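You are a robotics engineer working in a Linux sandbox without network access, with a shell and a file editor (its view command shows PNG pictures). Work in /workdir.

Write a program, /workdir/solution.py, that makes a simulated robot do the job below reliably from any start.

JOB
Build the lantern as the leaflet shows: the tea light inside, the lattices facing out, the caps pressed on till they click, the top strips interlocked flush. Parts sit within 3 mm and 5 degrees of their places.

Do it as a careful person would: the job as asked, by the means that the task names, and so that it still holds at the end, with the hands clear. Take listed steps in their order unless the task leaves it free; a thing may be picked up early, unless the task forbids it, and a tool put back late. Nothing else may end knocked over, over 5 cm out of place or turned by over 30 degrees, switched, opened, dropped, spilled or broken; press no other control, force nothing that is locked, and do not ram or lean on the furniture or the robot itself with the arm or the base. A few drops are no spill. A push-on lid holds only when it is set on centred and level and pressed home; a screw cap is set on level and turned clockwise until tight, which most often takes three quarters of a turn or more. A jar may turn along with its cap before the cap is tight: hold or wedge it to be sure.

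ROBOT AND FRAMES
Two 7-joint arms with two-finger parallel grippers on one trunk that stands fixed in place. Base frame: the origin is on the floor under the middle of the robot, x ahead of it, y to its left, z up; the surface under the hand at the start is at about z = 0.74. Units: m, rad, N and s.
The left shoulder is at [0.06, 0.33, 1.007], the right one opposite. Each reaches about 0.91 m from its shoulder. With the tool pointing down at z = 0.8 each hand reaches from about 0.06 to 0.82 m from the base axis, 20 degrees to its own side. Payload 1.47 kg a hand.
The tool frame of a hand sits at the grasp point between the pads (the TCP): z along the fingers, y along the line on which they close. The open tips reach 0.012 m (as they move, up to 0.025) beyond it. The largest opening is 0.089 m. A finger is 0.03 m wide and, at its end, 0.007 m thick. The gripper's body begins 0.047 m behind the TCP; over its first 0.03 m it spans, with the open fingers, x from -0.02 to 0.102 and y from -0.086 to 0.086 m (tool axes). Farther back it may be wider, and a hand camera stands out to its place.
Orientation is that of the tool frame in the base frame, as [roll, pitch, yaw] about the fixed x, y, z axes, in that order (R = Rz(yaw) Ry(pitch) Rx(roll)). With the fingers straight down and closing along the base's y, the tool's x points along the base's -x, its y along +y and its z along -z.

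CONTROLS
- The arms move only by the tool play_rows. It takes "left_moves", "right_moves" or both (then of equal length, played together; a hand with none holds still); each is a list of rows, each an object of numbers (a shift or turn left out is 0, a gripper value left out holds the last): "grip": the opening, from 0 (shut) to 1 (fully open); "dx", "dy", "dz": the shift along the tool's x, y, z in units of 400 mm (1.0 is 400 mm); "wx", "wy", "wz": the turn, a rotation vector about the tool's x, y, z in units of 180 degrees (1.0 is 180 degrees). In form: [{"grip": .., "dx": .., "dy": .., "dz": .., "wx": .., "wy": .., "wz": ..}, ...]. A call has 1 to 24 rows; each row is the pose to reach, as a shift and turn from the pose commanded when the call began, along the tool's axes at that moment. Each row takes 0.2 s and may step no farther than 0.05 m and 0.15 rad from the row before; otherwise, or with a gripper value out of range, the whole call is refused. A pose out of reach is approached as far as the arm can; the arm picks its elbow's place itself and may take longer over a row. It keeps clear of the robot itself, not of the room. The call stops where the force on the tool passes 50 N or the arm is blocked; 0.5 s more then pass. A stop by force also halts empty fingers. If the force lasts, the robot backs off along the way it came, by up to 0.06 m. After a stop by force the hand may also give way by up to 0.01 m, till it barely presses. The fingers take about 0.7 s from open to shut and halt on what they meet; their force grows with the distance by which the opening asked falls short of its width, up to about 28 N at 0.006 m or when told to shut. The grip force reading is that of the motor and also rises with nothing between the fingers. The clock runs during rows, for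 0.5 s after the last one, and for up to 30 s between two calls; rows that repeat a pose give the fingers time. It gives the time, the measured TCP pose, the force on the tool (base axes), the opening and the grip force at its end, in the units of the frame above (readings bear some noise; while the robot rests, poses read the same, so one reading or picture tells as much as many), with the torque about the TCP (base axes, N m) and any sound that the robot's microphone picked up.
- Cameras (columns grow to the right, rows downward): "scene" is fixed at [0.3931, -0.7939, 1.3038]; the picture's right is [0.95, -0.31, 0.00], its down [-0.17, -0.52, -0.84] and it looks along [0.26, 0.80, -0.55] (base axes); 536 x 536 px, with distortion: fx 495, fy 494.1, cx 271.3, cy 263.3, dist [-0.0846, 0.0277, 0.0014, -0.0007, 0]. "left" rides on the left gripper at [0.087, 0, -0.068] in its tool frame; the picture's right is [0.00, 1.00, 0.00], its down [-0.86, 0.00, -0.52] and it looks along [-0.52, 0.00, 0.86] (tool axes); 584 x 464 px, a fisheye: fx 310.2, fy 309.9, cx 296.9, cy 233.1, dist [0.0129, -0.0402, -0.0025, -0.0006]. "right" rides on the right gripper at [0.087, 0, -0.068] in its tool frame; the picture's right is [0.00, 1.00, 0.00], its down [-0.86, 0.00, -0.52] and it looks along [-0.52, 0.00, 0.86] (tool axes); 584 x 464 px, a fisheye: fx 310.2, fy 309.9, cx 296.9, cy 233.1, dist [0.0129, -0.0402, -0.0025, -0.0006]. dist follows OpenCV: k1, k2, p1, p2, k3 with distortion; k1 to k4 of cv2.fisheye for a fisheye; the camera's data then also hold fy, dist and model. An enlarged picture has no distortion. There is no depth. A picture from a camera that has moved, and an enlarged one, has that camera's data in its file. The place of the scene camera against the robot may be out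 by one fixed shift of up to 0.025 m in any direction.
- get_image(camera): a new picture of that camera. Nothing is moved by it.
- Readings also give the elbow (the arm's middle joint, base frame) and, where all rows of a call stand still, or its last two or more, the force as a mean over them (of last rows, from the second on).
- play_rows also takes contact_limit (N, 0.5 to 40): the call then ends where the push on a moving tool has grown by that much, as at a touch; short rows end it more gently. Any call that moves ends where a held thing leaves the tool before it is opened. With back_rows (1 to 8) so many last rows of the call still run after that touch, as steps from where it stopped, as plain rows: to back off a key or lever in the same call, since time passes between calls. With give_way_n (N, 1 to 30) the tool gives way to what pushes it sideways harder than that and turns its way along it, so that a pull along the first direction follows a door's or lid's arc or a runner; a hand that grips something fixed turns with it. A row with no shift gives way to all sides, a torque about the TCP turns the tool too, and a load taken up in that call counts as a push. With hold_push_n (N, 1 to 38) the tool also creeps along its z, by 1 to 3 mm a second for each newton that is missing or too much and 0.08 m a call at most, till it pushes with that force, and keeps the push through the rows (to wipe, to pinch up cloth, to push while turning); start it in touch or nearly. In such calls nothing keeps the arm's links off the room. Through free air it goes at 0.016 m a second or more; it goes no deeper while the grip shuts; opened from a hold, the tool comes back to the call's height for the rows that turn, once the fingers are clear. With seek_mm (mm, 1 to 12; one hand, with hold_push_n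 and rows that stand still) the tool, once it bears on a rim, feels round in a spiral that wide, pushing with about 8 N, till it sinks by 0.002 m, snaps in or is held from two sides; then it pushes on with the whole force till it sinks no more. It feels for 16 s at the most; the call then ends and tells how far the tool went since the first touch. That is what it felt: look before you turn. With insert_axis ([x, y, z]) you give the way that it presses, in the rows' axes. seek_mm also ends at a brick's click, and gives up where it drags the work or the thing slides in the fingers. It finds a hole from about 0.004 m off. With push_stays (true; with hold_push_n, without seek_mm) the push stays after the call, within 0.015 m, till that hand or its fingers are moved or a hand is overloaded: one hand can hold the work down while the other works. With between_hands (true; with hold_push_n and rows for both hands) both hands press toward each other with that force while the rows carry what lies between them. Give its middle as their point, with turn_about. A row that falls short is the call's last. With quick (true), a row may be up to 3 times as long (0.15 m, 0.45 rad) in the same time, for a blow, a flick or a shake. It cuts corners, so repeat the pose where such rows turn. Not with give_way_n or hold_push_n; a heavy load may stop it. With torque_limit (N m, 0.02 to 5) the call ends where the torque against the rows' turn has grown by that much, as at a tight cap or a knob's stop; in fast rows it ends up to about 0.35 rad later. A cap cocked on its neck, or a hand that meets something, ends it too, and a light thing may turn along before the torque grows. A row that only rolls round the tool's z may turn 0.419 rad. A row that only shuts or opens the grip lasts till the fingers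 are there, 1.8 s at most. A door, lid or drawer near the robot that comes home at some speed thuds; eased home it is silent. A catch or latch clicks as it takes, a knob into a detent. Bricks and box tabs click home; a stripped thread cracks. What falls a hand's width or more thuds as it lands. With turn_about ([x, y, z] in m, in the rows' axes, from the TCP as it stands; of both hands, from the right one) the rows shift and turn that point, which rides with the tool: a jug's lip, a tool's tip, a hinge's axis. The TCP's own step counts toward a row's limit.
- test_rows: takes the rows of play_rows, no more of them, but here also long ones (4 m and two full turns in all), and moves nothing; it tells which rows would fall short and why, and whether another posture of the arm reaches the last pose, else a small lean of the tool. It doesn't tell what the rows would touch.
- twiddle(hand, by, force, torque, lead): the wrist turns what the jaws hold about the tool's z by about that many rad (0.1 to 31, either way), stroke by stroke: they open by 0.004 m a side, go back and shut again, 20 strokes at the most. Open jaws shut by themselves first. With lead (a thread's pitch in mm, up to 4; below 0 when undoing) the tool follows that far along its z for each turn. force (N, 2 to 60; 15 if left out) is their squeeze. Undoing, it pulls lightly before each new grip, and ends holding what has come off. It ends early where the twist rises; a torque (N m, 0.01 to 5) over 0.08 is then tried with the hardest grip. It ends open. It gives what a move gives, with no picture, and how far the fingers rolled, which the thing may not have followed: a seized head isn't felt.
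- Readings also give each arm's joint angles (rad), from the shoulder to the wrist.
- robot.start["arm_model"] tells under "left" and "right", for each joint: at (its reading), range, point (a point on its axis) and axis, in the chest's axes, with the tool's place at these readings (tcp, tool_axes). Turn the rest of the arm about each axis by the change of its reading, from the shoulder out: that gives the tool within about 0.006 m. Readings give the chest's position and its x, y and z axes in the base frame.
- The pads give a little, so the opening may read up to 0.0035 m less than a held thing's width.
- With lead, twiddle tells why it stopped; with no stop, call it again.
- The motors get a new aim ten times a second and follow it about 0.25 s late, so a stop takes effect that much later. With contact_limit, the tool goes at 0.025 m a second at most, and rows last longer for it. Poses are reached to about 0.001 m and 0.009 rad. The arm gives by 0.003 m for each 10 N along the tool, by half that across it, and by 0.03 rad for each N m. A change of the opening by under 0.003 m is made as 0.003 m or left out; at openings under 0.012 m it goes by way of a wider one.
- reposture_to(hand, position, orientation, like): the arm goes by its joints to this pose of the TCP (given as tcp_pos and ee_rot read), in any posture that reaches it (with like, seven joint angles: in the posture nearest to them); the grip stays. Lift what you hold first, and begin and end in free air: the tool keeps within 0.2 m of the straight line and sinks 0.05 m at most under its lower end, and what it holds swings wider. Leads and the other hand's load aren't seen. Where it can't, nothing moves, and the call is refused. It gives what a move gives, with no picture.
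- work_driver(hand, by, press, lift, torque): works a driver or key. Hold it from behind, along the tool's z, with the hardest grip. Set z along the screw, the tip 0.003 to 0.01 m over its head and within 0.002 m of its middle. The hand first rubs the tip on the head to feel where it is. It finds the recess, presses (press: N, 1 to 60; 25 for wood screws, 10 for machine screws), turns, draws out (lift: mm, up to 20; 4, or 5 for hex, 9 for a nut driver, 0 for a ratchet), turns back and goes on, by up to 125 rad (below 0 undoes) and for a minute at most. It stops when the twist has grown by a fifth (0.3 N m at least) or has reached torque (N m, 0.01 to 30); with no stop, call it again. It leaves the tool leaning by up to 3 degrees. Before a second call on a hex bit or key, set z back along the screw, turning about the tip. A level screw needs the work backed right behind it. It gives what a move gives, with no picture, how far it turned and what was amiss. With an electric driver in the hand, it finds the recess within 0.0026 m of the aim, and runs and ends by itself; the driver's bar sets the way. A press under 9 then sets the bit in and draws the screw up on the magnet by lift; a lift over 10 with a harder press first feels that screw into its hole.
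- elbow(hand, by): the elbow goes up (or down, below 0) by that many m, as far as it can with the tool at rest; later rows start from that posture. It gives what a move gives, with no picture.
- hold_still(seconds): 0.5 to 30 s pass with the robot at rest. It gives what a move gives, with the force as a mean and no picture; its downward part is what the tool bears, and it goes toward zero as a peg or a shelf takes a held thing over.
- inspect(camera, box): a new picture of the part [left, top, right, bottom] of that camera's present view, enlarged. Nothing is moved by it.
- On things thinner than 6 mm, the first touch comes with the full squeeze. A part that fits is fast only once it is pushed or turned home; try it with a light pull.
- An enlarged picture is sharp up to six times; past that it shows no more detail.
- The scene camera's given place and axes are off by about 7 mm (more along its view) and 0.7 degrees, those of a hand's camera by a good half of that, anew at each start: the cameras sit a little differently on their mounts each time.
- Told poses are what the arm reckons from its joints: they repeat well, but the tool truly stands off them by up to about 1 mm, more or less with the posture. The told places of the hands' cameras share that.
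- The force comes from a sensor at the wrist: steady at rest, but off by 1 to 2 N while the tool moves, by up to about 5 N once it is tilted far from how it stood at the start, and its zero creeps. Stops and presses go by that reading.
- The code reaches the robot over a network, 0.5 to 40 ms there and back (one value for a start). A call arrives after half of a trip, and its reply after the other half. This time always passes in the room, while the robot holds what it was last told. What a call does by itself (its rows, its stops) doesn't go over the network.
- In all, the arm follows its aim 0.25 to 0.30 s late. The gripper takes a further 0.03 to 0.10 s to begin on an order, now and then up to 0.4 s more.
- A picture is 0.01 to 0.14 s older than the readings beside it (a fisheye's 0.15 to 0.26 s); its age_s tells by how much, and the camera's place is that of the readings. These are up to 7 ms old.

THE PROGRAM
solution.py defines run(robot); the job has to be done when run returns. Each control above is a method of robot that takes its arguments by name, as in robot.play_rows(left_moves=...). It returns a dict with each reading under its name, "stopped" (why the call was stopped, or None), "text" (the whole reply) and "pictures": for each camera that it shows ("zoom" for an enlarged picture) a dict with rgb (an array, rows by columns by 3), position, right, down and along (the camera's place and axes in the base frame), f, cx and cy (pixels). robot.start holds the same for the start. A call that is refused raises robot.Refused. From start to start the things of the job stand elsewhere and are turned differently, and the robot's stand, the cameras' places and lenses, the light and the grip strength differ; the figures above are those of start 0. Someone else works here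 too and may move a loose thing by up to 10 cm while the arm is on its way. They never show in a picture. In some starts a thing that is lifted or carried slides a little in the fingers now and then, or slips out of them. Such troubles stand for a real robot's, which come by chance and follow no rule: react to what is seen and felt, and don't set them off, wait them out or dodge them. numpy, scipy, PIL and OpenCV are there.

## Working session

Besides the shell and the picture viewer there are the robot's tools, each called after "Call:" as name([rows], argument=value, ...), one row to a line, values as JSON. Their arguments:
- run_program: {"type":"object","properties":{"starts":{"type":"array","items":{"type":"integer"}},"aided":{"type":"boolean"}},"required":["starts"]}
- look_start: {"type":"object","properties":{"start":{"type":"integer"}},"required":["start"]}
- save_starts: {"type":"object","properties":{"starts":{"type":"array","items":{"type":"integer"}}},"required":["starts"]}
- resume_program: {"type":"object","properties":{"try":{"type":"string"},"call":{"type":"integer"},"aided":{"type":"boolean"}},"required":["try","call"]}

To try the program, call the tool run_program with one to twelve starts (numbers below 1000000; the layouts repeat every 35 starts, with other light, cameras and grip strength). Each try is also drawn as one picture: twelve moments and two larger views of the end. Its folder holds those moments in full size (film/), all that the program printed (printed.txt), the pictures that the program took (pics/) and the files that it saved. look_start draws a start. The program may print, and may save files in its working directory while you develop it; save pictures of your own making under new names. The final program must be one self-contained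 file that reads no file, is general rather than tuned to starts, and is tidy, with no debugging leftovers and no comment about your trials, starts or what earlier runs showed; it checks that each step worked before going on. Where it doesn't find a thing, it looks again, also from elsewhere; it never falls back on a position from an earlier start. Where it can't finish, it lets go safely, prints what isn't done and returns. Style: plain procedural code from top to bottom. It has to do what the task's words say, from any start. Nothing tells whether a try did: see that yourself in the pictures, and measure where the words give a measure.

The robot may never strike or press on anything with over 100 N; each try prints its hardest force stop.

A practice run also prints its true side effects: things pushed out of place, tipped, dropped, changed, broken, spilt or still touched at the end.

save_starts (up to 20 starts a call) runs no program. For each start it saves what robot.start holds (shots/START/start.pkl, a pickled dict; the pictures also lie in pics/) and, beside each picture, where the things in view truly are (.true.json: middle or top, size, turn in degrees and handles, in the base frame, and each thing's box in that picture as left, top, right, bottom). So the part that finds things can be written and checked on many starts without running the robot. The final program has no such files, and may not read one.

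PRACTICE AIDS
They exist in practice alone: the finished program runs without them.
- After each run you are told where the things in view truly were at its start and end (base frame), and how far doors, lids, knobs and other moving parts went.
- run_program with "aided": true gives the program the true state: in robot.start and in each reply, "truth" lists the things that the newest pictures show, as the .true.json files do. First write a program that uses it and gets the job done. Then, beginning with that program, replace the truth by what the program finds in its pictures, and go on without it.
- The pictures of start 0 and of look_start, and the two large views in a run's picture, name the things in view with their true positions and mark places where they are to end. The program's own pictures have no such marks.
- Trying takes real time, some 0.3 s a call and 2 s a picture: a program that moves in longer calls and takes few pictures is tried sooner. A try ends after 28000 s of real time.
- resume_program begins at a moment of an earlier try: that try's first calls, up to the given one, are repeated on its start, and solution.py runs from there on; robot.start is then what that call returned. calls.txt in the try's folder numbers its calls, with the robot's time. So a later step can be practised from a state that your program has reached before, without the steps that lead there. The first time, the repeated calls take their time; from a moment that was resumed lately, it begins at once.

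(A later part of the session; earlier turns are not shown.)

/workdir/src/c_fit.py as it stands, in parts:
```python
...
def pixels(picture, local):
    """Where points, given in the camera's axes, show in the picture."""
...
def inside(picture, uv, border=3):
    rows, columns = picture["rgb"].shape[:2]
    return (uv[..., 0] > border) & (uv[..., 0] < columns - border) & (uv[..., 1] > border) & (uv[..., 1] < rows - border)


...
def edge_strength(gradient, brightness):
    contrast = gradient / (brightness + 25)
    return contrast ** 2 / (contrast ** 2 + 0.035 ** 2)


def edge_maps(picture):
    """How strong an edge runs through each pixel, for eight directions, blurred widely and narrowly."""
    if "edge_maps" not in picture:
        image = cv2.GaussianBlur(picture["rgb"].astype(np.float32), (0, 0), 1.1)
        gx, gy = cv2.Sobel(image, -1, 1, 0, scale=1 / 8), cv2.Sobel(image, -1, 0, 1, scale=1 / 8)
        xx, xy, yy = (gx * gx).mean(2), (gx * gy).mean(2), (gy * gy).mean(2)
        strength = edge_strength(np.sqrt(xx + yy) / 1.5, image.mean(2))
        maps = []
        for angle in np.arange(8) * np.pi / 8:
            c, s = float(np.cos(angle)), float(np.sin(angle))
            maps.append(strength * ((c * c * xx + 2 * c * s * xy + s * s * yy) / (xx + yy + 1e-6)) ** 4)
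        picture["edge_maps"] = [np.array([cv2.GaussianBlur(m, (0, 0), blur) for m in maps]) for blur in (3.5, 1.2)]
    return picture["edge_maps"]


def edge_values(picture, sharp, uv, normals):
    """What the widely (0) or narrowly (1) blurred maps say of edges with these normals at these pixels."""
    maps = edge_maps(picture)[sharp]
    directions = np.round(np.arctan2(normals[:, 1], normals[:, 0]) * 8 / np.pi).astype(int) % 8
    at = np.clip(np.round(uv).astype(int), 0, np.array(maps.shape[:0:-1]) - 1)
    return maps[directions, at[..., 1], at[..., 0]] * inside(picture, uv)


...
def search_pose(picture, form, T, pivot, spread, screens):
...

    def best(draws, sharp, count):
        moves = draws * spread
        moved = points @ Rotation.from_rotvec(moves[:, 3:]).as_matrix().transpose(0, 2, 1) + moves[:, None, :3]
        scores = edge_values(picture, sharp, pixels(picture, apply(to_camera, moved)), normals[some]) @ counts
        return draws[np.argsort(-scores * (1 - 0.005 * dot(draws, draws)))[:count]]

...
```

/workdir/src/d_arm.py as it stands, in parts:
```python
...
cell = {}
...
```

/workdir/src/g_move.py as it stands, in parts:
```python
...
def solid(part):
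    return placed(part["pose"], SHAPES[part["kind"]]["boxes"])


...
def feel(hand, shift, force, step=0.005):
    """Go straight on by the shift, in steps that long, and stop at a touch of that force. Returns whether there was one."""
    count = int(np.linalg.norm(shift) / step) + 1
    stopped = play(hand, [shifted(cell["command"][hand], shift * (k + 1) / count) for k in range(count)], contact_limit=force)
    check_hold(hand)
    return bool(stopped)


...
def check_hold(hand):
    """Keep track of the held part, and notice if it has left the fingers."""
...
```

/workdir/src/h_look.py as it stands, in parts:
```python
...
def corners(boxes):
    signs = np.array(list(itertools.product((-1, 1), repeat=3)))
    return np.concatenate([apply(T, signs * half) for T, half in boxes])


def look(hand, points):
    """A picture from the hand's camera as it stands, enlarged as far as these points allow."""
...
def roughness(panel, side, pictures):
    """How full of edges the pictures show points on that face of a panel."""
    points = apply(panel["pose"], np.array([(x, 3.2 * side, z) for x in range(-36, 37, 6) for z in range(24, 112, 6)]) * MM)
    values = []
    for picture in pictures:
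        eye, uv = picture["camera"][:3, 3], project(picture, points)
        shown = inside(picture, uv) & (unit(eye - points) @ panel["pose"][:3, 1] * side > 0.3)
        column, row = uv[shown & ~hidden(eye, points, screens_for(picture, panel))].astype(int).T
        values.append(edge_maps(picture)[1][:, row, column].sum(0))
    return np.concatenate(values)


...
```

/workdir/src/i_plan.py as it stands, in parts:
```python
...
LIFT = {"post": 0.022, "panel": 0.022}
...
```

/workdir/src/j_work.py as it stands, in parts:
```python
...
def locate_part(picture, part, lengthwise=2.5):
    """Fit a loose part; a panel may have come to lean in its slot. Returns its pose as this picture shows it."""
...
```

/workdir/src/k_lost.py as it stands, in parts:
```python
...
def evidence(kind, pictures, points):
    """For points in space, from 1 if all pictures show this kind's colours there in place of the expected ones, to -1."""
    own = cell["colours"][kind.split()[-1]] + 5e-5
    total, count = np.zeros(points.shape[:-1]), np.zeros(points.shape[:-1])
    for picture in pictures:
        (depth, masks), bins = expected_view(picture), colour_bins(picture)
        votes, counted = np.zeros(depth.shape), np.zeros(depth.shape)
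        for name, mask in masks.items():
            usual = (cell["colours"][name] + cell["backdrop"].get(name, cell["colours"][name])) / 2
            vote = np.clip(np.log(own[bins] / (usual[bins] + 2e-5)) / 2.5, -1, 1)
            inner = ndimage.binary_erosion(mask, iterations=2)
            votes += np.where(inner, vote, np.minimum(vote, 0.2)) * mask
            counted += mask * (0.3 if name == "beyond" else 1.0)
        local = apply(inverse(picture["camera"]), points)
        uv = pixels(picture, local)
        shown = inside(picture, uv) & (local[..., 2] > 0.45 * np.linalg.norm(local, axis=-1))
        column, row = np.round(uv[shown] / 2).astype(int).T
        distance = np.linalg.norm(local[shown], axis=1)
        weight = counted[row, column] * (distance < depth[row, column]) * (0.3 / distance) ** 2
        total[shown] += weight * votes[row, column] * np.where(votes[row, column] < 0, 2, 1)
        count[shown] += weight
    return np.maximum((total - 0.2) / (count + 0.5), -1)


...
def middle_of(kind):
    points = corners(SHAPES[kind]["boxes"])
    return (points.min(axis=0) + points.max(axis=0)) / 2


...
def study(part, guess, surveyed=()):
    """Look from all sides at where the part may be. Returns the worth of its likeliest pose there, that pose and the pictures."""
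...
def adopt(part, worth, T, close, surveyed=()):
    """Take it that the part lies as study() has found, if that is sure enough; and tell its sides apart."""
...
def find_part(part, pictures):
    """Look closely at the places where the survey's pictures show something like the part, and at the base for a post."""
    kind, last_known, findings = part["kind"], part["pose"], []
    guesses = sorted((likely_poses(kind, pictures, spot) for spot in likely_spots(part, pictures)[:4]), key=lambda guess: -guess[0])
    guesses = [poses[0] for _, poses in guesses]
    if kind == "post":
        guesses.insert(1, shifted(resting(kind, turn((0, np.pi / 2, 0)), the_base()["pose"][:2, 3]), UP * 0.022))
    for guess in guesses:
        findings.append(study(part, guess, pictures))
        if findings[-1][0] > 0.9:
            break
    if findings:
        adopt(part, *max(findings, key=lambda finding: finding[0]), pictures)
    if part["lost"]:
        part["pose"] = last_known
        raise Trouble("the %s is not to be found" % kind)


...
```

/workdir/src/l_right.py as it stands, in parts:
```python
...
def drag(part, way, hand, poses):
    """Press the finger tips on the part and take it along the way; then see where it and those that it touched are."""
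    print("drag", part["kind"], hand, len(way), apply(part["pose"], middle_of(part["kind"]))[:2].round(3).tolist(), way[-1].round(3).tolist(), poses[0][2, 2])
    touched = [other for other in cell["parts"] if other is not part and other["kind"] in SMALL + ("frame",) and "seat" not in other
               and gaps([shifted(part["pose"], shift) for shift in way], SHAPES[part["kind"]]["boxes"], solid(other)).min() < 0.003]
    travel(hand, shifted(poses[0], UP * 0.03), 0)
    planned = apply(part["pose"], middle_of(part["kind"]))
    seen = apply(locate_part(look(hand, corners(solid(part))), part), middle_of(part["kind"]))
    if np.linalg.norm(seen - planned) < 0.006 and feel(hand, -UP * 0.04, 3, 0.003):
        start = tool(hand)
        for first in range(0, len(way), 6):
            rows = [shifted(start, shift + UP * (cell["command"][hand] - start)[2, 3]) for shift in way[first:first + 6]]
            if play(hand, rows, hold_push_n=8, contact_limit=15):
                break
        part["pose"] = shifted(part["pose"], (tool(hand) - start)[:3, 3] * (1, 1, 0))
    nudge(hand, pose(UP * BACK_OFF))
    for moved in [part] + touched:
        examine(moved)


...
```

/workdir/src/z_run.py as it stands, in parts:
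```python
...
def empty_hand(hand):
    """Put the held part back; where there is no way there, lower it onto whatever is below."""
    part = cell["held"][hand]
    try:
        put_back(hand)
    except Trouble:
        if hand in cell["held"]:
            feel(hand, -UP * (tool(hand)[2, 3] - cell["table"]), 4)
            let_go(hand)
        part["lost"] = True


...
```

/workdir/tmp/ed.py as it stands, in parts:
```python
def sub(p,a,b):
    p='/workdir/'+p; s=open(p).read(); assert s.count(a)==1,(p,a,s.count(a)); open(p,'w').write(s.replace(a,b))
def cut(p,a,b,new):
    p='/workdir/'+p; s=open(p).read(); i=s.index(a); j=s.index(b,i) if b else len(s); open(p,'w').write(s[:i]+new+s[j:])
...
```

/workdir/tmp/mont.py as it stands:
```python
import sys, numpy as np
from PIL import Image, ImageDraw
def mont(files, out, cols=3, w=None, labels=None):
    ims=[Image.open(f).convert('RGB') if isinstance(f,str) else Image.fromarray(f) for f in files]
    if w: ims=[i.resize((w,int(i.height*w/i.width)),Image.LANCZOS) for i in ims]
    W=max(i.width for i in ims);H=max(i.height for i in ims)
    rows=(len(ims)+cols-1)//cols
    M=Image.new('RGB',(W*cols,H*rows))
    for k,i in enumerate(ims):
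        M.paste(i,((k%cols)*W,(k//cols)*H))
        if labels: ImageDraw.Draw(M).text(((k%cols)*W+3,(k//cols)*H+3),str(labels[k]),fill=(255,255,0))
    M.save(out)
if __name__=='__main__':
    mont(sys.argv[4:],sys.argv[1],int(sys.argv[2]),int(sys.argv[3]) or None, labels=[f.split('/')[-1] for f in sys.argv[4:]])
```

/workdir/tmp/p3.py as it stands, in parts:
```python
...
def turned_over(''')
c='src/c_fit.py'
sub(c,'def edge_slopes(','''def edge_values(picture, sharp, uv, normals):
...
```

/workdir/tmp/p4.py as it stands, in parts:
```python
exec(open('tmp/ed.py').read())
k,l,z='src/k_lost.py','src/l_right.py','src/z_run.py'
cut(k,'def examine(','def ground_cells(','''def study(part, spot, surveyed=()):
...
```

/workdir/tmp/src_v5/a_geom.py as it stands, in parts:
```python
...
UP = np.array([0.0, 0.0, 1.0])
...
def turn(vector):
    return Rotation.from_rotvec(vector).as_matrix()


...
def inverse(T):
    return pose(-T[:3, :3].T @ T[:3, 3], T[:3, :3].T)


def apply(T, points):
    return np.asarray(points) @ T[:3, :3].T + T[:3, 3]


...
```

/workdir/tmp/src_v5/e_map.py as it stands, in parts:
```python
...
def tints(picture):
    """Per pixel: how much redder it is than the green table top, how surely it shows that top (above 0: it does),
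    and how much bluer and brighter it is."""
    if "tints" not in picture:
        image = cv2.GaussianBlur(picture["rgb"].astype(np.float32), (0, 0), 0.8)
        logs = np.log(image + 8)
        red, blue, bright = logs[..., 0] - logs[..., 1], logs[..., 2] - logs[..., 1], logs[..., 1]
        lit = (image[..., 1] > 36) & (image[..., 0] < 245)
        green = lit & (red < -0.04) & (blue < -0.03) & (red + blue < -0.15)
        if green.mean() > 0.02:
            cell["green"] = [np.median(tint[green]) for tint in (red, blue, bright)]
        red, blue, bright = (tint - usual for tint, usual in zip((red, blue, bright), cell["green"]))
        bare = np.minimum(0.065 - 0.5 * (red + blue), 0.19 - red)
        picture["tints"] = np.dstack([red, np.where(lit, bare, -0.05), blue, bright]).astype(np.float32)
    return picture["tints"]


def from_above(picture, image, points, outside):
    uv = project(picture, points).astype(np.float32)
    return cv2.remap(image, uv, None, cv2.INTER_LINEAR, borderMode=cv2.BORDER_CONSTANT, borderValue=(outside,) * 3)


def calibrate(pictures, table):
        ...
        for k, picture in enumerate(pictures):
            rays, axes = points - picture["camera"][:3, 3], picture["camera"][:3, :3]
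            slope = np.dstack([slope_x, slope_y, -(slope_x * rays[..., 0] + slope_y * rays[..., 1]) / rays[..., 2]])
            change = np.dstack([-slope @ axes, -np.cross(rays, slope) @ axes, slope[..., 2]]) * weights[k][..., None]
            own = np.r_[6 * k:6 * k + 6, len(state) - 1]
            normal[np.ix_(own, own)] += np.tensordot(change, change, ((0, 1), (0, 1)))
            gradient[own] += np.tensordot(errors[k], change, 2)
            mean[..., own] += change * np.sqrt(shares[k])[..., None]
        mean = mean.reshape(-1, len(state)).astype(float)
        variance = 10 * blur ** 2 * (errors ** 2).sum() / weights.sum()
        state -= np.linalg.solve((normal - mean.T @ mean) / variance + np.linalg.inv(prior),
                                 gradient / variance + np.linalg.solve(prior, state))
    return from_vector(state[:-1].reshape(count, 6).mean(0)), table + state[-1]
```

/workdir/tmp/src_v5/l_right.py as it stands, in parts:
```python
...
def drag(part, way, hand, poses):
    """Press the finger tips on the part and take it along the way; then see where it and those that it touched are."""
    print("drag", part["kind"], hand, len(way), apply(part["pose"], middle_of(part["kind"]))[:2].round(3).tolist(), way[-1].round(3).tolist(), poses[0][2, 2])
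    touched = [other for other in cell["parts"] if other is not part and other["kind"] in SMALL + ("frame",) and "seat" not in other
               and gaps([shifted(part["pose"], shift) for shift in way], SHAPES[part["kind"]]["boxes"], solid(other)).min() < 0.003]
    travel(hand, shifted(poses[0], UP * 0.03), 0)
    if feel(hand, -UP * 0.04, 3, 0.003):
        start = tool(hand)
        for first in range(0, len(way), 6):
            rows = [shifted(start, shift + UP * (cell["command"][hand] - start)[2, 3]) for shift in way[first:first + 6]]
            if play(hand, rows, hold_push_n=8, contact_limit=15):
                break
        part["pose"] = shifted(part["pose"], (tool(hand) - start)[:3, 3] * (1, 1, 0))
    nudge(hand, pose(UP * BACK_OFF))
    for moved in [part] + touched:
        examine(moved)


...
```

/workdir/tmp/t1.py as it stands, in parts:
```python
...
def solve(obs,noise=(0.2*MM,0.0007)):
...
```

```bash
cd /workdir && cat src/f_find.py; cat tmp/t13.py tmp/t36.py tmp/t41.py tmp/dev.py tmp/ed.py; free -m
```

```text
# Footprints in mm: half length, half width (None if round) and half the opening.
FOOTPRINTS = {"leaflet": (96, 211, 0), "panel rack": (113, 62, 0), "post rack": (122, 23, 0), "base": (74, 74, 0),
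              "frame": (70, 70, 42), "light": (19, None, 0), "lower strip": (56, 4, 0), "cap": (10, None, 0)}


def occupancy(pictures, z):
    """A map at that height: 1 where no picture shows bare table through the cell, -1 where one does."""
    points = map_points(z)
    bare = np.max([from_above(picture, tints(picture)[..., 1], points, -1) for picture in pictures], axis=0)
    return np.clip((0.022 - bare) / 0.02, -1, 1).astype(np.float32)


def table_area(occupied):
    """The cells of the green top."""
    labels, _ = ndimage.label(ndimage.binary_opening(occupied < 0, iterations=2))
    largest = labels == np.argmax(np.bincount(labels.ravel())[1:]) + 1
    hull = cv2.convexHull(cv2.findNonZero(largest.astype(np.uint8)))
    return ndimage.binary_erosion(cv2.fillConvexPoly(np.zeros(MAP_SIZE, np.uint8), hull, 1), border_value=1)


def note_table(area):
    """Keep the green top's cells, how far each is from its edge, and the table's box, which takes in the wooden border."""
    middle, size, angle = cv2.minAreaRect(map_points(0)[area][:, :2].astype(np.float32))
    cell.update(area=area, inland=ndimage.distance_transform_edt(np.pad(area, 1))[1:-1, 1:-1] * MAP_STEP,
                top=(level(*middle, cell["table"] - 0.05, angle * DEG), np.r_[np.array(size) / 2 + 0.019, 0.05]))


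def map_cells(points):
    return np.clip(np.round((points[..., :2] - MAP_CORNER) / MAP_STEP).astype(int), 0, np.array(MAP_SIZE) - 1)


def on_table(points, margin):
    """Which points lie over the green top, at least that far from its edge."""
    return cell["inland"][tuple(np.moveaxis(map_cells(points), -1, 0))] > margin


def outside_by(footprint, x, y):
    """How far points lie outside a footprint (half length, half width or None if round, half opening), in mm."""
    length, width, hole = footprint
    distance = np.hypot(x, y) - length if width is None else np.maximum(abs(x) - length, abs(y) - width)
    return np.maximum(distance, hole - np.maximum(abs(x), abs(y))) if hole else distance


def footprint_cells(footprint, T, margin):
    local = apply(inverse(T), map_points(T[2, 3])) / MM
    return outside_by(footprint, local[..., 0], local[..., 1]) < margin


def match_footprint(occupied, footprint):
    """The best place for a footprint in the map: its score (1 at most) and its pose on the table."""
    reach = int((np.hypot(footprint[0], footprint[1] or 0) + 10) * MM / MAP_STEP)
    x, y = np.mgrid[-reach:reach + 1, -reach:reach + 1] * MAP_STEP / MM
    period = np.pi / 2 if footprint[0] == footprint[1] else np.pi

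    def best_at(yaw):
        distance = outside_by(footprint, x * np.cos(yaw) + y * np.sin(yaw), y * np.cos(yaw) - x * np.sin(yaw))
        solid, rim = np.clip(-distance / 2, 0, 1), np.clip(np.minimum(distance, 9 - distance) / 2, 0, 1)
        scores = cv2.filter2D(occupied, -1, (solid / solid.sum() - rim / rim.sum()) / 2, borderType=cv2.BORDER_CONSTANT)
        at = np.unravel_index(np.argmax(scores), scores.shape)
        return scores[at], yaw, at

    score, yaw, at = best_at(0.0)
    if footprint[1] is not None:
        score, yaw, at = max(best_at(a) for a in np.arange(0, period, 3 * DEG))
        score, yaw, at = max(best_at(yaw + a * DEG) for a in (-1.5, -0.75, 0, 0.75, 1.5))
    return score, level(*(MAP_CORNER + np.array(at) * MAP_STEP), cell["table"], wrap(yaw, period))


def take_footprint(occupied, name, least):
    """Find one such thing in the map and strike it out there. Returns its pose, or None."""
    score, T = match_footprint(occupied, FOOTPRINTS[name])
    if score < least:
        return None
    occupied[footprint_cells(FOOTPRINTS[name], T, 4) & (occupied > -0.5)] = 0
    return T


def take_strangers(occupied, pictures):
    """Boxes round the broad things that are left in the map, as high as the pictures allow them to be."""
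    labels, count = ndimage.label(ndimage.binary_opening(occupied > 0, np.ones((11, 11))))
    boxes = []
    for cells in (labels == k + 1 for k in range(count)):
        if cells.sum() * (MAP_STEP / MM) ** 2 < 2500:
            continue
        cells = ndimage.binary_dilation(cells, np.ones((3, 3)), iterations=15, mask=occupied > 0)
        points, height = map_points(cell["table"])[cells][::7], 0.02
        while height < 0.3 and np.mean(np.max([from_above(picture, tints(picture)[..., 1], (points + UP * height)[None], -1)
                                               for picture in pictures], axis=0) < 0.02) > 0.04:
            height += 0.02
        middle, size, angle = cv2.minAreaRect(points[:, :2].astype(np.float32))
        boxes.append((level(*middle, cell["table"] + height / 2, angle * DEG), np.r_[np.array(size) / 2 + 0.01, height / 2]))
        occupied[ndimage.binary_dilation(cells, iterations=2)] = 0
    return boxes


def leaflet_boxes(T):
    """The leaflet leans back from the front edge of its footprint."""
    sheet = T @ pose((-0.095, 0, 0), turn((0, 30 * DEG, 0)))
    return placed(sheet, [box(-4, 60, -212, 212, 0, 300)]) + placed(T, [box(-20, 97, -212, 212, 0, 120)])


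def find_things(pictures):
    """Find the kit's parts, and the boxes of all else that stands on the table."""
    occupied = occupancy(pictures, cell["table"] + 7 * MM)
    note_table(table_area(occupied))
    occupied *= cell["area"]
    found = {name: take_footprint(occupied, name, 0.55) for name in ("leaflet", "panel rack", "base", "frame", "post rack")}
    fixtures, parts = take_strangers(occupied, pictures), []
    cell["leaflet"] = [] if found["leaflet"] is None else leaflet_boxes(found["leaflet"])
    fixtures += cell["leaflet"]
    for kind, pitch, height, yaw in (("post", 65, 17, 0.0), ("panel", 60, 4, -np.pi / 2)):
        if found[kind + " rack"] is not None:
            length, width, _ = FOOTPRINTS[kind + " rack"]
            fixtures += placed(found[kind + " rack"], [box(-length, length, -width, width, 0, 17)])
            parts += [(kind, found[kind + " rack"] @ level((k - 1.5) * pitch * MM, 0, height * MM, yaw)) for k in range(4)]
    parts += [(kind, found[kind]) for kind in ("base", "frame")]
    for kind, count in (("light", 1), ("lower strip", 4), ("cap", 4)):
        parts += [(kind, take_footprint(occupied, kind, 0.62)) for _ in range(count)]
    return [dict(kind=kind, pose=T) for kind, T in parts if T is not None], fixtures
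exec(open('tmp/dev.py').read())
import glob,sys
def snapcell(run,k=-1):
    f=sorted(glob.glob(f'runs/{run}/snap_*.pkl'))[k]; cell.pop('backdrop',0); cell.update(pickle.load(open(f,'rb'))); cell.setdefault('backdrop',cell.get('colours')); cell['leaflet']=[B for B in cell['fixtures'] if abs(B[1][1]-0.212)<1e-6]; cell.setdefault('missed',{h:[] for h in HANDS}); 'area' in cell and note_table(cell['area'])
    L=pickle.load(open(f'runs/{run}/log.pkl','rb')) if os.path.exists(f'runs/{run}/log.pkl') else pickle.load(open('runs/029_start48/log.pkl','rb')); n=int(f[-8:-4]); cell['reading']=[q for _,_,q in L[:n] if 'left_tcp_pos' in q][-1]; return L
def show():
    for p in cell['parts']:
        if 'seat' not in p: print(p['kind'],p['pose'][:3,3].round(3),round(yaw_of(p['pose'])/DEG),p.get('lost',''))
def survey_of(run,first=True):
    """survey pictures of a run with the cameras fixed as in its first snapshot"""
    snapcell(run,1); fs=[f for f in sorted(glob.glob(f'runs/{run}/pics/*.png')) if f.endswith(('left.png','right.png')) and not os.path.basename(f).startswith('000')]
    fs=fs[:16] if first else fs[-16:]
    return [load(f,cell['camera_fix']['left' if 'left' in os.path.basename(f) else 'right']) for f in fs]
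def topview(extra=(),S=900):
    im=np.zeros((int(0.8*S),int(1.3*S),3),np.uint8)
    def px(p): return np.round(np.c_[(0.75-p[:,1])*S,(1.0-p[:,0])*S]).astype(np.int32)
    g=map_points(0)[cell['area']][:,:2]; cv2.fillConvexPoly(im,cv2.convexHull(px(g)),(40,70,50))
    def draw(B,c): cv2.polylines(im,[cv2.convexHull(px(corners([B])))],True,c,1,cv2.LINE_AA)
    for B in cell['fixtures']: draw(B,(200,200,200))
    for p in cell['parts']:
        for B in solid(p): draw(B,(255,160,60) if 'seat' not in p else (120,160,255))
    for B,c in extra: draw(B,c)
    return im
# offline: redo the examine() fits of earlier runs
exec(open('tmp/t13.py').read())
import re, builtins
def cases(run):
    FITS,PICS=pickle.load(open(f'runs/{run}/fits.pkl','rb'))
    snaps=[int(f[-8:-4]) for f in sorted(glob.glob(f'runs/{run}/snap_*.pkl'))]; cur=None; at={}
    for line in open(f'runs/{run}/trace.txt'):
        m=re.match(r'== call (\d+)',line)
        if m: cur=int(m.group(1))
        m=re.match(r'\s+#(\d+)',line)
        if m: at[int(m.group(1))]=cur
    groups={}
    for f in FITS:
        if f['guess'] is f['T'] and f['pivot'] is None: groups.setdefault(id(f['T']),[]).append(f)
    for g in groups.values():
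        if len(g)<3: continue
        k=min(snaps.index(at[g[0]['n']])+1,len(snaps)-1)
        P=[dict(PICS[f['n']],rgb=cv2.imdecode(PICS[f['n']]['png'],1)) for f in g]
        yield k,g[0],P
if __name__=='__main__':
  for run in sys.argv[1:]:
    for k,f,P in cases(run):
        snapcell(run,k); kind=f['kind']; mid=apply(f['T'],middle_of(kind))
        A=sum(np.eye(3)-np.outer(p['camera'][:3,2],p['camera'][:3,2]) for p in P); b=sum((np.eye(3)-np.outer(p['camera'][:3,2],p['camera'][:3,2]))@p['camera'][:3,3] for p in P)
        spot=np.linalg.solve(A,b)
        c=[p for p in cell['parts'] if p['kind'].split()[-1]==kind.split()[-1] and 'seat' not in p]
        if not c: continue
        part=min(c,key=lambda p:np.linalg.norm(apply(p['pose'],middle_of(kind))-mid)); part['lost']=True; part['kind']=kind
        t=time.time(); pr=builtins.print; builtins.print=lambda *a,**k:None
        T,m=best_pose(part,likely_poses(kind,P,spot)[1],P); builtins.print=pr
        print(run,'#%d'%f['n'],kind,'old %.2f new %.2f'%(f['match'],m),'d=%.1f'%(1000*np.linalg.norm(apply(T,middle_of(kind))-mid)),f['T'][2,:3].round(2),T[2,:3].round(2),'%.0fs'%(time.time()-t),flush=True)
exec(open('tmp/t32.py').read().split("if __name__")[0])
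PART=fallen('032_start145:0' if 0 else sys.argv[1]); kind=PART['kind']; print(PART['pose'][:3,2],apply(PART['pose'],middle_of(kind)))
ch=any_grasps(kind); P=PART['pose']@np.array([g['closing'] for g in ch]); w=workable(P,ch[0]['thickness']); print(len(ch),w.sum())
for hand in HANDS:
    e=np.min([ease(hand,T) for T in (P,backed_off(P),shifted(P,UP*0.01))],axis=0); print(hand,'best ease',e[w].max().round(2),(w&(e>0)).sum())
    k=np.flatnonzero(w&(e>0))
    if len(k): print('  clear',np.sort(gaps(P[k],gripper_boxes(ch[0]['width']),obstacles(PART)[1:]))[::-1][:8]*1000)
print(len(holds(PART)))
for hand in HANDS:
  o=apply(PART['pose'],middle_of(kind))-cell['shoulder'][hand]; print(hand,np.arctan2(o[1],o[0])/DEG,np.linalg.norm(o[:2]))
import sys, json, glob, os, time, pickle
sys.path.insert(0,'/workdir/tmp')
from mont import mont
from PIL import Image
for _f in sorted(glob.glob('/workdir/src/*.py')): exec(compile(open(_f).read(),_f,'exec'))
np.set_printoptions(precision=2,suppress=True,linewidth=170)
def load(path,fix=np.eye(4)):
    path=path.rsplit('.',1)[0] if path.endswith(('.png','.json')) else path
    c=json.load(open(path+'.json'))
    for k in ('position','right','down','along','dist'):
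        if k in c: c[k]=np.array(c[k])
    c['rgb']=np.array(Image.open(path+'.png').convert('RGB'))
    c['camera']=told_camera(c)@fix
    return c
def overlay(pic,items,scale=1,gain=1.4,crop=None):
    im=cv2.resize(np.clip(pic['rgb']*gain,0,255).astype(np.uint8),None,fx=scale,fy=scale,interpolation=cv2.INTER_CUBIC)
    cols=[(255,0,0),(0,255,255),(255,255,0),(255,0,255),(0,255,0),(80,80,255)]
    allp=[]
    for k,it in enumerate(items):
        form,T=it[:2]; scr=it[2] if len(it)>2 else ()
        p,n,w=visible_edges(pic,SHAPES[form] if isinstance(form,str) else form,T,scr)
        if not len(p): continue
        uv=(project(pic,apply(T,p))+0.5)*scale-0.5; allp.append(uv)
        for u in uv: cv2.circle(im,(int(u[0]*16),int(u[1]*16)),14,cols[k%6],-1,cv2.LINE_AA,4)
    if crop and allp:
        a=np.concatenate(allp); lo=np.maximum(a.min(0)-crop,0).astype(int); hi=(a.max(0)+crop).astype(int); im=im[lo[1]:hi[1],lo[0]:hi[0]]
    return np.ascontiguousarray(im)
def sub(p,a,b):
    p='/workdir/'+p; s=open(p).read(); assert s.count(a)==1,(p,a,s.count(a)); open(p,'w').write(s.replace(a,b))
def cut(p,a,b,new):
    p='/workdir/'+p; s=open(p).read(); i=s.index(a); j=s.index(b,i) if b else len(s); open(p,'w').write(s[:i]+new+s[j:])
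d,f,g,h,i,j='src/d_arm.py','src/f_find.py','src/g_move.py','src/h_look.py','src/i_plan.py','src/j_work.py'
               total        used        free      shared  buff/cache   available
Mem:            3984         363        3285          13         596        3621
Swap:              0           0           0
```

```bash
cd /workdir && rm -rf tmp/src_v6 && cp -r src tmp/src_v6 && cat > tmp/p.py <<'EOF'
exec(open('tmp/ed.py').read())
c,e,k,l='src/c_fit.py','src/e_map.py','src/k_lost.py','src/l_right.py'
cut(c,'def edge_maps(picture):','def edge_values(','''def directed_edges(picture):
    """How strong an edge runs through each pixel, for each of eight directions."""
    image = cv2.GaussianBlur(picture["rgb"].astype(np.float32), (0, 0), 1.1)
    gx, gy = cv2.Sobel(image, -1, 1, 0, scale=1 / 8), cv2.Sobel(image, -1, 0, 1, scale=1 / 8)
    xx, xy, yy = (gx * gx).mean(2), (gx * gy).mean(2), (gy * gy).mean(2)
    strength = edge_strength(np.sqrt(xx + yy) / 1.5, image.mean(2))
    for angle in np.arange(8) * np.pi / 8:
        c, s = float(np.cos(angle)), float(np.sin(angle))
        yield strength * ((c * c * xx + 2 * c * s * xy + s * s * yy) / (xx + yy + 1e-6)) ** 4


''')
sub(c,'''    maps = edge_maps(picture)[sharp]
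''','''    if "edge_maps" not in picture:
        picture["edge_maps"] = np.array([[cv2.convertScaleAbs(cv2.GaussianBlur(edges, (0, 0), blur), alpha=255) for blur in (3.5, 1.2)]
                                         for edges in directed_edges(picture)])
    maps = picture["edge_maps"][:, sharp]
''')
sub(c,'''at[..., 0]] * inside(picture, uv)
''','''at[..., 0]] * inside(picture, uv) / 255
''')
sub(c,'''    def best(draws, sharp, count):
        moves = draws * spread
        moved = points @ Rotation.from_rotvec(moves[:, 3:]).as_matrix().transpose(0, 2, 1) + moves[:, None, :3]
        scores = edge_values(picture, sharp, pixels(picture, apply(to_camera, moved)), normals[some]) @ counts
        return''','''    def score(moves, sharp):
        moved = points @ turn(moves[:, 3:]).transpose(0, 2, 1) + moves[:, None, :3]
        return edge_values(picture, sharp, pixels(picture, apply(to_camera, moved)), normals[some]) @ counts

    def best(draws, sharp, count):
        scores = np.concatenate([score(draws[k:k + 250] * spread, sharp) for k in range(0, len(draws), 250)])
        return''')
sub(h,'''        values.append(edge_maps(picture)[1][:, row, column].sum(0))
''','''        if "roughness" not in picture:
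            picture["roughness"] = cv2.GaussianBlur(sum(directed_edges(picture)), (0, 0), 1.2)
        values.append(picture["roughness"][row, column])
''')
sub(e,'''bright]).astype(np.float32)
    return picture["tints"]''','''bright]).astype(np.float16)
    return picture["tints"].astype(np.float32)''')
sub(k,'''        findings.append(study(part, guess, pictures))
        if findings[-1][0] > 0.9:
            break
    if findings:
        adopt(part, *max(findings, key=lambda finding: finding[0]), pictures)
''','''        best = max(best, study(part, guess, pictures), key=lambda finding: finding[0])
        if best[0] > 0.9:
            break
    adopt(part, *best, pictures)
''')
sub(k,'''kind, last_known, findings = part["kind"], part["pose"], []''','''kind, last_known, best = part["kind"], part["pose"], (0.0, part["pose"], [])''')
sub(l,'''    planned = apply(part["pose"], middle_of(part["kind"]))
    seen = apply(locate_part(look(hand, corners(solid(part))), part), middle_of(part["kind"]))
    if np.linalg.norm(seen - planned) < 0.006 and feel(hand, -UP * 0.04, 3, 0.003):
''','''    if feel(hand, -UP * 0.04, 3, 0.003):
''')
sub(j,'''    part = cell["held"][hand]
    rise = LIFT.get(part["kind"], 0.01)
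''','''    part = cell["held"][hand]
    rise = LIFT.get(part["kind"], 0.01)
    check_hold(hand)
''')
EOF
python3 tmp/p.py; grep -n "edge_maps" src/*.py tmp/x_*.py; cat tmp/t30.py; cat tmp/t32.py; ls runs/034_start178 runs/034_start160 | head -150 | tr '\n' ' '; sed -n 1,140p src/b_shapes.py
```

```text
src/c_fit.py:85:    if "edge_maps" not in picture:
src/c_fit.py:86:        picture["edge_maps"] = np.array([[cv2.convertScaleAbs(cv2.GaussianBlur(edges, (0, 0), blur), alpha=255) for blur in (3.5, 1.2)]
src/c_fit.py:88:    maps = picture["edge_maps"][:, sharp]
tmp/x_trace.py:19:        PICS[picture["n"]] = {k: v for k, v in picture.items() if k not in ("im", "edge_maps", "tints", "rgb")}
exec(open('tmp/t13.py').read())
def with_screens(ps):
    for p in ps:
        hand='left' if np.allclose(p['cx'],cell['lens']['left']['cx']) else 'right'
        p['screens']=finger_screens(told_camera(p)@inverse(cell['mount'][p['hand']]),FULL_OPENING)
    return ps
def surv(run,first):
    snapcell(run,1); fs=[f for f in sorted(glob.glob(f'runs/{run}/pics/*.png')) if f.endswith(('left.png','right.png')) and not os.path.basename(f).startswith('000')]
    fs=fs[:16] if first else fs[-16:]; out=[]
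    for f in fs:
        hand='left' if 'left' in os.path.basename(f) else 'right'
        p=load(f,cell['camera_fix'][hand]); p['hand']=hand; out.append(p)
    return with_screens(out)
if __name__=='__main__':
  ims=[]
  for run in sys.argv[1:]:
    t=time.time(); P0=surv(run,True); col=learn_colours(P0); print('learn',time.time()-t)
    P1=surv(run,False); snapcell(run,-1); cell['colours']=col
    for part in [p for p in cell['parts'] if p.get('lost')]:
        t=time.time(); spots=likely_spots(part,P1); print(run,part['kind'],'spots',time.time()-t)
        t=time.time(); G=likely_poses(part['kind'],P1,spots[0]); print('poses',time.time()-t)
        near3=showing(dict(part,pose=G[0]),P1)[:3]
        t=time.time(); T,m=best_pose(part,G,near3); print('fit',time.time()-t,m,apply(T,middle_of(part['kind'])).round(3).tolist(),T[:3,2])
        for p in near3:
            ims.append(cv2.resize(overlay(p,[(part['kind'],G[0]),(part['kind'],T)],3,1.2,40),(400,400)))
  Image.fromarray(np.vstack([np.hstack(ims[k:k+3]) for k in range(0,len(ims),3)])).save('tmp/m.png')
exec(open('tmp/t13.py').read())
VIS=[]
def set_aside(part,ch):
    print('ASIDE',part['kind'],ch['hand'],ch['spot'][:3,3],ch['spot'][2,:3],'cost %.2f'%ch['grasp']['cost'],'pick z',(part['pose']@ch['grasp']['closing'])[2,2].round(2),'put z',(ch['spot']@ch['grasp']['pose'])[2,2].round(2)); VIS.extend((B,(0,255,255)) for B in placed(part['pose']@ch['grasp']['closing'],gripper_boxes(ch['grasp']['width'])) if part is PART); part['pose']=head_up(part['kind'],ch['spot'])
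    VIS.extend((B,(255,255,0)) for B in solid(part))
def drag(part,way,hand,poses):
    T=shifted(part['pose'],way[-1]); print('DRAG',hand,len(way),apply(T,middle_of(part['kind']))[:2],'lean',poses[0][2,2].round(2))
    for M in way[::6]: VIS.extend((B,(120,60,60)) for B in placed(shifted(part['pose'],M),SHAPES[part['kind']]['boxes']))
    if part['kind']=='panel':
        F=laid('panel',T,np.array([0,np.copysign(1,T[2,1]),0]))
        if gaps([F],SHAPES['panel']['boxes'],obstacles(part)[1:])[0]>-0.003: T=F
    part['pose']=T
def examine(*a): pass
def fit_part(part,ch):
    name,seat=free_places(part['kind'])[ch['target']]; print('DIRECT',ch['hand'],round(ch['grasp']['cost'],2),'fallen' if part is PART else ''); part.update(seat=seat,place=name,pose=the_base()['pose']@seat)
def fit_by_regrip(part,ch):
    print('REGRIP',end=' '); set_aside(part,ch); fit_part(part,ch['then'])
def simulate():
    VIS.clear(); VIS.extend((B,(255,0,0)) for B in solid(PART)); kind=PART['kind']
    for n in range(14):
        t=time.time()
        try: fit_next(kind)
        except Trouble as e: print('Trouble',e); break
        if time.time()-t>8: print('   t',round(time.time()-t,1))
        if 'seat' in PART: break
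    return topview(VIS,330)
def fallen(spec):
    if ':' not in spec:
        cell.update(pickle.load(open(f'tmp/fallen_{spec}.pkl','rb'))); cell.setdefault('reading',None); cell.setdefault('missed',{h:[] for h in HANDS}); note_table(cell['area'])
    else:
        run,n=spec.split(':'); snapcell(run,[i for i,f in enumerate(sorted(glob.glob(f'runs/{run}/snap_*.pkl'))) if int(f[-8:-4])==int(n)][0])
    return [p for p in cell['parts'] if p.get('lost') is False and 'seat' not in p and not upright(p)][0]
if __name__=='__main__':
  ims=[]
  for spec in sys.argv[1:]:
    PART=fallen(spec); print('==',spec,PART['kind'],PART['pose'][2,:3]); ims.append(simulate())
  mont(ims,'tmp/m.png',3)
runs/034_start160: calls.txt film film.png ov_001.jpg ov_002.jpg ov_003.jpg ov_004.jpg ov_005.jpg ov_006.jpg ov_007.jpg ov_008.jpg ov_009.jpg ov_010.jpg ov_011.jpg ov_012.jpg ov_013.jpg ov_014.jpg ov_015.jpg ov_016.jpg ov_017.jpg ov_018.jpg ov_019.jpg ov_020.jpg ov_021.jpg ov_022.jpg ov_023.jpg ov_024.jpg ov_025.jpg ov_026.jpg ov_027.jpg ov_028.jpg ov_029.jpg ov_030.jpg ov_031.jpg ov_032.jpg ov_033.jpg ov_034.jpg ov_035.jpg ov_036.jpg ov_037.jpg ov_038.jpg ov_039.jpg ov_040.jpg ov_041.jpg ov_042.jpg ov_043.jpg ov_044.jpg ov_045.jpg ov_046.jpg ov_047.jpg ov_048.jpg ov_049.jpg ov_050.jpg ov_051.jpg ov_052.jpg pics printed.txt snap_0004.pkl snap_0037.pkl snap_0058.pkl snap_0063.pkl snap_0121.pkl snap_0187.pkl snap_0204.pkl snap_0229.pkl snap_0245.pkl snap_0261.pkl snap_0278.pkl snap_0296.pkl snap_0303.pkl solution.py trace.txt  runs/034_start178: calls.txt film film.png ov_001.jpg ov_002.jpg ov_003.jpg ov_004.jpg ov_005.jpg ov_006.jpg ov_007.jpg ov_008.jpg ov_009.jpg ov_010.jpg ov_011.jpg ov_012.jpg ov_013.jpg ov_014.jpg ov_015.jpg ov_016.jpg ov_017.jpg ov_018.jpg ov_019.jpg ov_020.jpg ov_021.jpg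 ov_022.jpg ov_023.jpg ov_024.jpg ov_025.jpg ov_026.jpg ov_027.jpg ov_028.jpg ov_029.jpg ov_030.jpg ov_031.jpg ov_032.jpg ov_033.jpg ov_034.jpg ov_035.jpg ov_036.jpg ov_037.jpg pics printed.txt snap_0004.pkl snap_0042.pkl snap_0056.pkl snap_0073.pkl snap_0097.pkl snap_0114.pkl snap_0132.pkl snap_0154.pkl snap_0164.pkl solution.py trace.txt 

# ---------------------------------------------------------------- the kit's parts
# A shape has sample points on its edges (to match with pictures) and boxes (its solid).
# Its origin is the middle of the face that it rests on, with z up. Drawings are in mm.

def outline(half_x, half_y, corner=0.0, at=(0, 0)):
    """A rectangle, anticlockwise, with its corners cut."""
    x, y, c = half_x, half_y, corner
    points = [(x, y), (-x, y), (-x, -y), (x, -y)]
    if c:
        points = [(x, y - c), (x - c, y), (c - x, y), (-x, y - c), (-x, c - y), (c - x, -y), (x - c, -y), (x, c - y)]
    return np.array(points, float) + at


def circle(radius, at=(0, 0)):
    a = np.arange(32) * np.pi / 16
    return radius * np.c_[np.cos(a), np.sin(a)] + at


def loft(rings, rounding=0.0, hole=False, rims=(True, True), sides=True):
    """Convex edges (start, end, two face normals, rounding) of a solid or hole through (outline, z) rings."""
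    P = np.array([np.c_[ring, np.full(len(ring), z)] for ring, z in rings])
    if hole:
        P = P[:, ::-1]
    Q = np.roll(P, -1, axis=1)
    walls = unit(np.cross(Q[:-1] - P[:-1] + Q[1:] - P[1:], P[1:] - P[:-1]))
    lid = np.broadcast_to(UP, P[:1].shape)
    faces = np.concatenate([-lid, walls, lid])
    edges = []
    for k in range(len(P)):
        if (k > 0 or rims[0]) and (k < len(P) - 1 or rims[1]):
            edges += zip(P[k], Q[k], faces[k + 1], faces[k])
        if sides and k < len(P) - 1:
            edges += zip(P[k], P[k + 1], np.roll(walls[k], 1, axis=0), walls[k])
    return [(a, b, m, n, rounding) for a, b, m, n in edges if np.cross(m, n) @ (b - a) > 1e-6]


def prism(ring, low, high, rounding=0.0, **how):
    return loft([(ring, low), (ring, high)], rounding, **how)


def lathe(profile, **how):
    return loft([(circle(radius), z) for radius, z in profile], **how)


def box(x0, x1, y0, y1, z0, z1):
    """A box as its pose and half sizes."""
    low, high = np.array([x0, y0, z0]) * MM, np.array([x1, y1, z1]) * MM
    return pose((low + high) / 2), np.abs(high - low) / 2


def round_boxes(radius, low, high):
    """Boxes that fill an upright cylinder from inside."""
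    T, half = box(-0.92 * radius, 0.92 * radius, -0.38 * radius, 0.38 * radius, low, high)
    return [(level(0, 0, 0, k * np.pi / 4) @ T, half) for k in range(4)]


def placed(T, boxes, grow=0.0):
    return [(T @ B, half + grow) for B, half in boxes]


def shape(edges, boxes, spacing, axes=np.eye(3)):
    rows = []
    for a, b, m, n, rounding in edges:
        length = np.linalg.norm(b - a)
        count = max(1, int(length / spacing))
        for f in (np.arange(count) + 0.5) / count:
            rows.append((axes @ (a + f * (b - a)) * MM, axes @ (b - a) / length, axes @ m, axes @ n,
                         rounding * MM, length / count / spacing))
    names = ("points", "tangents", "normals_a", "normals_b", "rounding", "weights")
    return dict(zip(names, map(np.array, zip(*rows))), boxes=boxes)


CORNERS = [(55, 55), (-55, 55), (-55, -55), (55, -55)]


def base_shape():
    edges = prism(outline(74, 74, 3), 0, 22, 1.0)
    edges += prism(circle(20), 16, 22, hole=True, rims=(False, True), sides=False)
    for at in CORNERS:
        edges += prism(outline(7.4, 7.4, at=at), 6, 22, 0.7, hole=True, rims=(False, True))
    return shape(edges, [box(-74, 74, -74, 74, 0, 22)], 2.5)


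def light_shape():
    edges = lathe([(19, 0), (19, 17.5), (17.5, 19)])
    edges += lathe([(3, 19), (4.5, 26), (3.5, 33), (0.5, 40)], rims=(False, False))
    return shape(edges, round_boxes(19, 0, 19) + round_boxes(4, 19, 38), 2.0)


def post_shape():
    """It rests on its shoulder; the grooves face +x and +y."""
    g, d = 3.7, 6
    section = np.array([(11, -11), (11, -g), (d, -g), (d, g), (11, g), (11, 11), (g, 11), (g, d), (-g, d),
                        (-g, 11), (-11, 11), (-11, -11)], float)
    edges = prism(section, 0, 125, 0.6) + prism(outline(7, 7), -13, 0, 0.8, rims=(True, False))
    edges += lathe([(5, 125), (5, 148), (3, 150)], rims=(False, True))
    boxes = [box(-11, d, -11, d, 0, 125), box(d, 11, -11, -g, 0, 125), box(-11, -g, d, 11, 0, 125),
             box(g, 11, g, 11, 0, 125), box(-7, 7, -7, 7, -13, 0)]
    return shape(edges, boxes + round_boxes(5, 125, 150), 2.5)


def panel_shape():
    """Its lattice faces -y."""
    return shape(prism(outline(48.5, 3, 0.9), 0, 124, 0.8), [box(-48.5, 48.5, -3, 3, 0, 124)], 2.5)


def frame_shape():
    side = [(42, -42)]
    for y in (-21, 21):
        side += [(42, y - 4.4), (56.5, y - 4.4), (56.5, y + 4.4), (42, y + 4.4)]
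    inner = np.concatenate([np.array(side, float) @ turn(UP * k * np.pi / 2)[:2, :2].T for k in range(4)])
    edges = prism(outline(70, 70, 3), 0, 14, 0.8) + prism(inner, 6, 14, 0.8, hole=True, rims=(False, True))
    edges += prism(outline(42, 42), 0, 6, 0.8, hole=True, rims=(True, False))
    for at in CORNERS:
        edges += prism(circle(5.7, at), 0, 14, hole=True, rims=(False, True), sides=False)
    boxes = []
    for k in range(4):
        boxes += placed(level(0, 0, 0, k * np.pi / 2), [box(42, 70, -70, 70, 0, 14)])
    return shape(edges, boxes, 2.5)


def cap_shape():
    edges = lathe([(10, 0), (10, 11.5), (9.6, 13.6), (8.6, 15.5), (7, 17), (5, 18.2), (2.6, 18.9), (0.3, 19.2)], rims=(True, False))
    return shape(edges, round_boxes(10, 0, 14) + round_boxes(6, 14, 18), 1.5)


def strip_shape(notches_up):
    side = [(56, -8), (56, 8)]
    for x in (21, -21):
        side += [(x + 4.3, 8), (x + 4.3, 0), (x - 4.3, 0), (x - 4.3, 8)]
    side = np.array(side + [(-56, 8), (-56, -8)], float) * (1 if notches_up else -1) + (0, 8)
    kept = (0, 8) if notches_up else (8, 16)
    boxes = [box(-56, 56, -4, 4, *kept)] + [box(a, b, -4, 4, 0, 16) for a, b in ((-56, -25.3), (-16.7, 16.7), (25.3, 56))]
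    return shape(prism(side, -4, 4, 1.0), boxes, 2.0, turn((np.pi / 2, 0, 0)))


SHAPES = {"base": base_shape(), "light": light_shape(), "post": post_shape(), "panel": panel_shape(),
          "frame": frame_shape(), "cap": cap_shape(), "lower strip": strip_shape(True), "upper strip": strip_shape(False)}
```

```bash
cd /workdir && cat > tmp/p.py <<'EOF'
exec(open('tmp/ed.py').read())
c,e,k,l='src/c_fit.py','src/e_map.py','src/k_lost.py','src/l_right.py'
sub(e,'''        mean = mean.reshape(-1, len(state)).astype(float)
''','''        normal -= sum(row.T @ row.astype(float) for row in mean)
''')
sub(e,'''np.linalg.solve((normal - mean.T @ mean) / variance + np.linalg.inv(prior),
                                 gradient''','''np.linalg.solve(normal / variance + np.linalg.inv(prior), gradient''')
cut(k,'''        local = apply(inverse(picture["camera"]), points)
        uv = pixels(picture, local)
        shown''','''    return np.maximum((total - 0.2)''','''        votes *= np.where(votes < 0, 2, 1)
        for slab in (slice(k, k + 10) for k in range(0, len(points), 10)):
            local = apply(inverse(picture["camera"]), points[slab])
            uv = pixels(picture, local)
            shown = inside(picture, uv) & (local[..., 2] > 0.45 * np.linalg.norm(local, axis=-1))
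            column, row = np.round(uv[shown] / 2).astype(int).T
            distance = np.linalg.norm(local[shown], axis=1)
            weight = counted[row, column] * (distance < depth[row, column]) * (0.3 / distance) ** 2
            total[slab][shown] += weight * votes[row, column]
            count[slab][shown] += weight
''')
sub(f,'''    bare = np.max([from_above(picture, tints(picture)[..., 1], points, -1) for picture in pictures], axis=0)
''','''    bare = functools.reduce(np.maximum, (from_above(picture, tints(picture)[..., 1], points, -1) for picture in pictures))
''')
EOF
python3 tmp/p.py; timeout 550 python3 tmp/t42.py 034_start178; tail -32 runs/034_start178/trace.txt;  tail -32 runs/034_start160/trace.txt
```

```text
rss 92
load           keep   23 peak   32  rss 137 max 136  0.4s
calibrate      keep   17 peak   92  rss 180 max 250  1.8s
calibrate      keep   17 peak   92  rss 201 max 278  1.7s
find           keep    0 peak   46  rss 237 max 278  7.5s
colours        keep    4 peak   13  rss 237 max 278  1.0s
  lattice 0 0 -178 482 0.6138178
  lattice 0 0 -101 339 0.6138178
  lattice 107 281 -75 220 0.6138178
  lattice 173 531 0 0 0.6138178
rough          keep   17 peak   35  rss 237 max 278  0.6s
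plan           keep    0 peak    0  rss 237 max 278  0.0s
site           keep    0 peak    0  rss 237 max 278  0.0s
load           keep   13 peak   23  rss 188 max 278  0.3s
panel
  spots [[0.556, 0.121, 0.819], [0.783, -0.173, 0.823], [0.856, -0.107, 0.937]] [108.73   9.76   9.68]
spots          keep   34 peak   95  rss 222 max 279  2.3s
  filling 0.38 15
poses          keep    0 peak   48  rss 255 max 279  2.0s
  fits [0.83 0.83 0.82 0.82 0.82 0.82 0.75 0.74] 0.83
best           keep   13 peak   32  rss 255 max 279  5.6s
grasps         keep    7 peak   12  rss 255 max 279  11.3s
holds          keep    0 peak    5  rss 255 max 279  6.4s
regrip         keep    0 peak   13  rss 257 max 279  7.6s
right          keep    0 peak   13  rss 257 max 279  7.9s
  align [-0.42 -0.74 -1.31 -3.08 -4.62  5.46]
  down 3 0.8 [0.1, -0.7, 0.9]
    #28 lantern m=0.93 [-0.39 -0.52  0.74 -0.06  0.01 -0.1 ]
    #28 lantern m=0.93 [-0.2   0.05 -0.19  0.05  0.07 -0.03]
    #28 panel m=1.00 [-0.09  0.09 -0.18 -0.11 -0.05 -0.18]
  seat 1.0 [-0.09  0.09 -0.18 -0.11 -0.05 -0.18]
== call 154 step t=286 wall=372
    #29 panel m=0.79 [ 1.12  1.78 -0.37 -0.01  0.   -0.21]
    #29 panel m=0.79 [ 1.12  3.38 -0.1   5.99  0.01 -0.21]
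  width 0.006 [-1.4, -0.1, 1.0] 24.8
panel left 2
! dropped panel 9 21 [0.55 0.16 1.03]
Trouble: the panel is not in the fingers
== call 164 step t=306 wall=390
  spots [[0.557, 0.128, 0.817], [0.469, -0.708, 0.919], [0.862, -0.112, 0.938]] [76.3   7.3   6.49]
  filling 0.26 12
  filling 0.33 11
  filling -0.22 43
  filling -0.19 42
  filling 0.32 9
  fits [0.41 0.3  0.28 0.25 0.25 0.25 0.24 0.23] 0.41
    #30 panel m=0.41 [ 0.  0. -0. -0.  0.  0.]
    #31 panel m=0.41 [ 0.  0. -0. -0.  0.  0.]
    #32 panel m=0.41 [ 0.  0. -0. -0.  0.  0.]
    #33 panel m=0.41 [ 0.  0. -0. -0.  0.  0.]
  filling 0.3 6
  fits [0.89 0.89 0.89 0.87 0.87 0.87 0.87 0.87] 0.89
    #34 panel m=0.89 [-0.  0.  0.  0.  0. -0.]
    #35 panel m=0.89 [-0.  0.  0.  0.  0. -0.]
    #36 panel m=0.89 [-0.  0.  0.  0.  0. -0.]
    #37 panel m=0.89 [-0.  0.  0.  0.  0. -0.]
  unwind left [-1.29 -0.34  0.4   1.92  0.13  1.55 -0.21] 1.0
    #42 panel m=0.97 [ 0.51  1.82 -0.03  0.08 -0.02 -0.08]
  align [-0.74 -0.37 -0.48 -2.71 -5.16 -4.7 ]
  down 3 0.8 [-0.7, 0.7, 1.0]
    #43 lantern m=0.97 [-0.15  0.01 -0.15 -0.01  0.06  0.01]
    #43 lantern m=0.94 [-0.11 -0.05 -0.15  0.02  0.1   0.01]
    #43 panel m=1.00 [-0.14 -0.   -0.46  0.01 -0.06 -0.02]
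  seat 1.0 [-0.14 -0.   -0.46  0.01 -0.06 -0.02]
== call 296 step t=686 wall=1036
    #44 panel m=0.98 [-0.12  0.46 -0.28 -0.05  0.01 -0.01]
  width 0.006 [0.2, 0.5, 0.5] 27.1
panel left 1
Trouble: the panel is not in the fingers
== call 303 step t=701 wall=1049
  unwind right [-1.11 -0.33  0.26  1.92  0.08  1.54 -0.17] 1.0
  spots [[0.605, 0.342, 0.763], [0.896, 0.197, 0.938], [0.814, 0.125, 0.807]] [8.25 6.81 6.02]
  filling -0.33 5
  filling -0.24 43
  filling -0.23 43
  filling 0.06 8
  filling 0.16 11
  fits [0.57 0.56 0.53 0.51 0.51 0.47 0.45 0.44] 0.57
    #45 panel m=0.57 [ 0.  0.  0. -0. -0. -0.]
    #46 panel m=0.57 [ 0.  0.  0. -0. -0. -0.]
    #47 panel m=0.57 [ 0.  0.  0. -0. -0. -0.]
    #48 panel m=0.57 [ 0.  0.  0. -0. -0. -0.]
  filling -0.24 43
  fits [ 0.28  0.26  0.17  0.09  0.05  0.05  0.05 -0.07] 0.42
    #49 panel m=0.42 [ 0. -0.  0. -0. -0.  0.]
    #50 panel m=0.42 [ 0. -0.  0. -0. -0.  0.]
    #51 panel m=0.42 [ 0. -0.  0. -0. -0.  0.]
    #52 panel m=0.42 [ 0. -0.  0. -0. -0.  0.]
  filling -0.21 43
```

```bash
cd /workdir && python3 tmp/mont.py tmp/m.png 4 400 runs/034_start160/ov_04[5-9].jpg runs/034_start160/ov_05[0-2].jpg runs/034_start178/ov_03[0-7].jpg
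```

```text
(no output)
```

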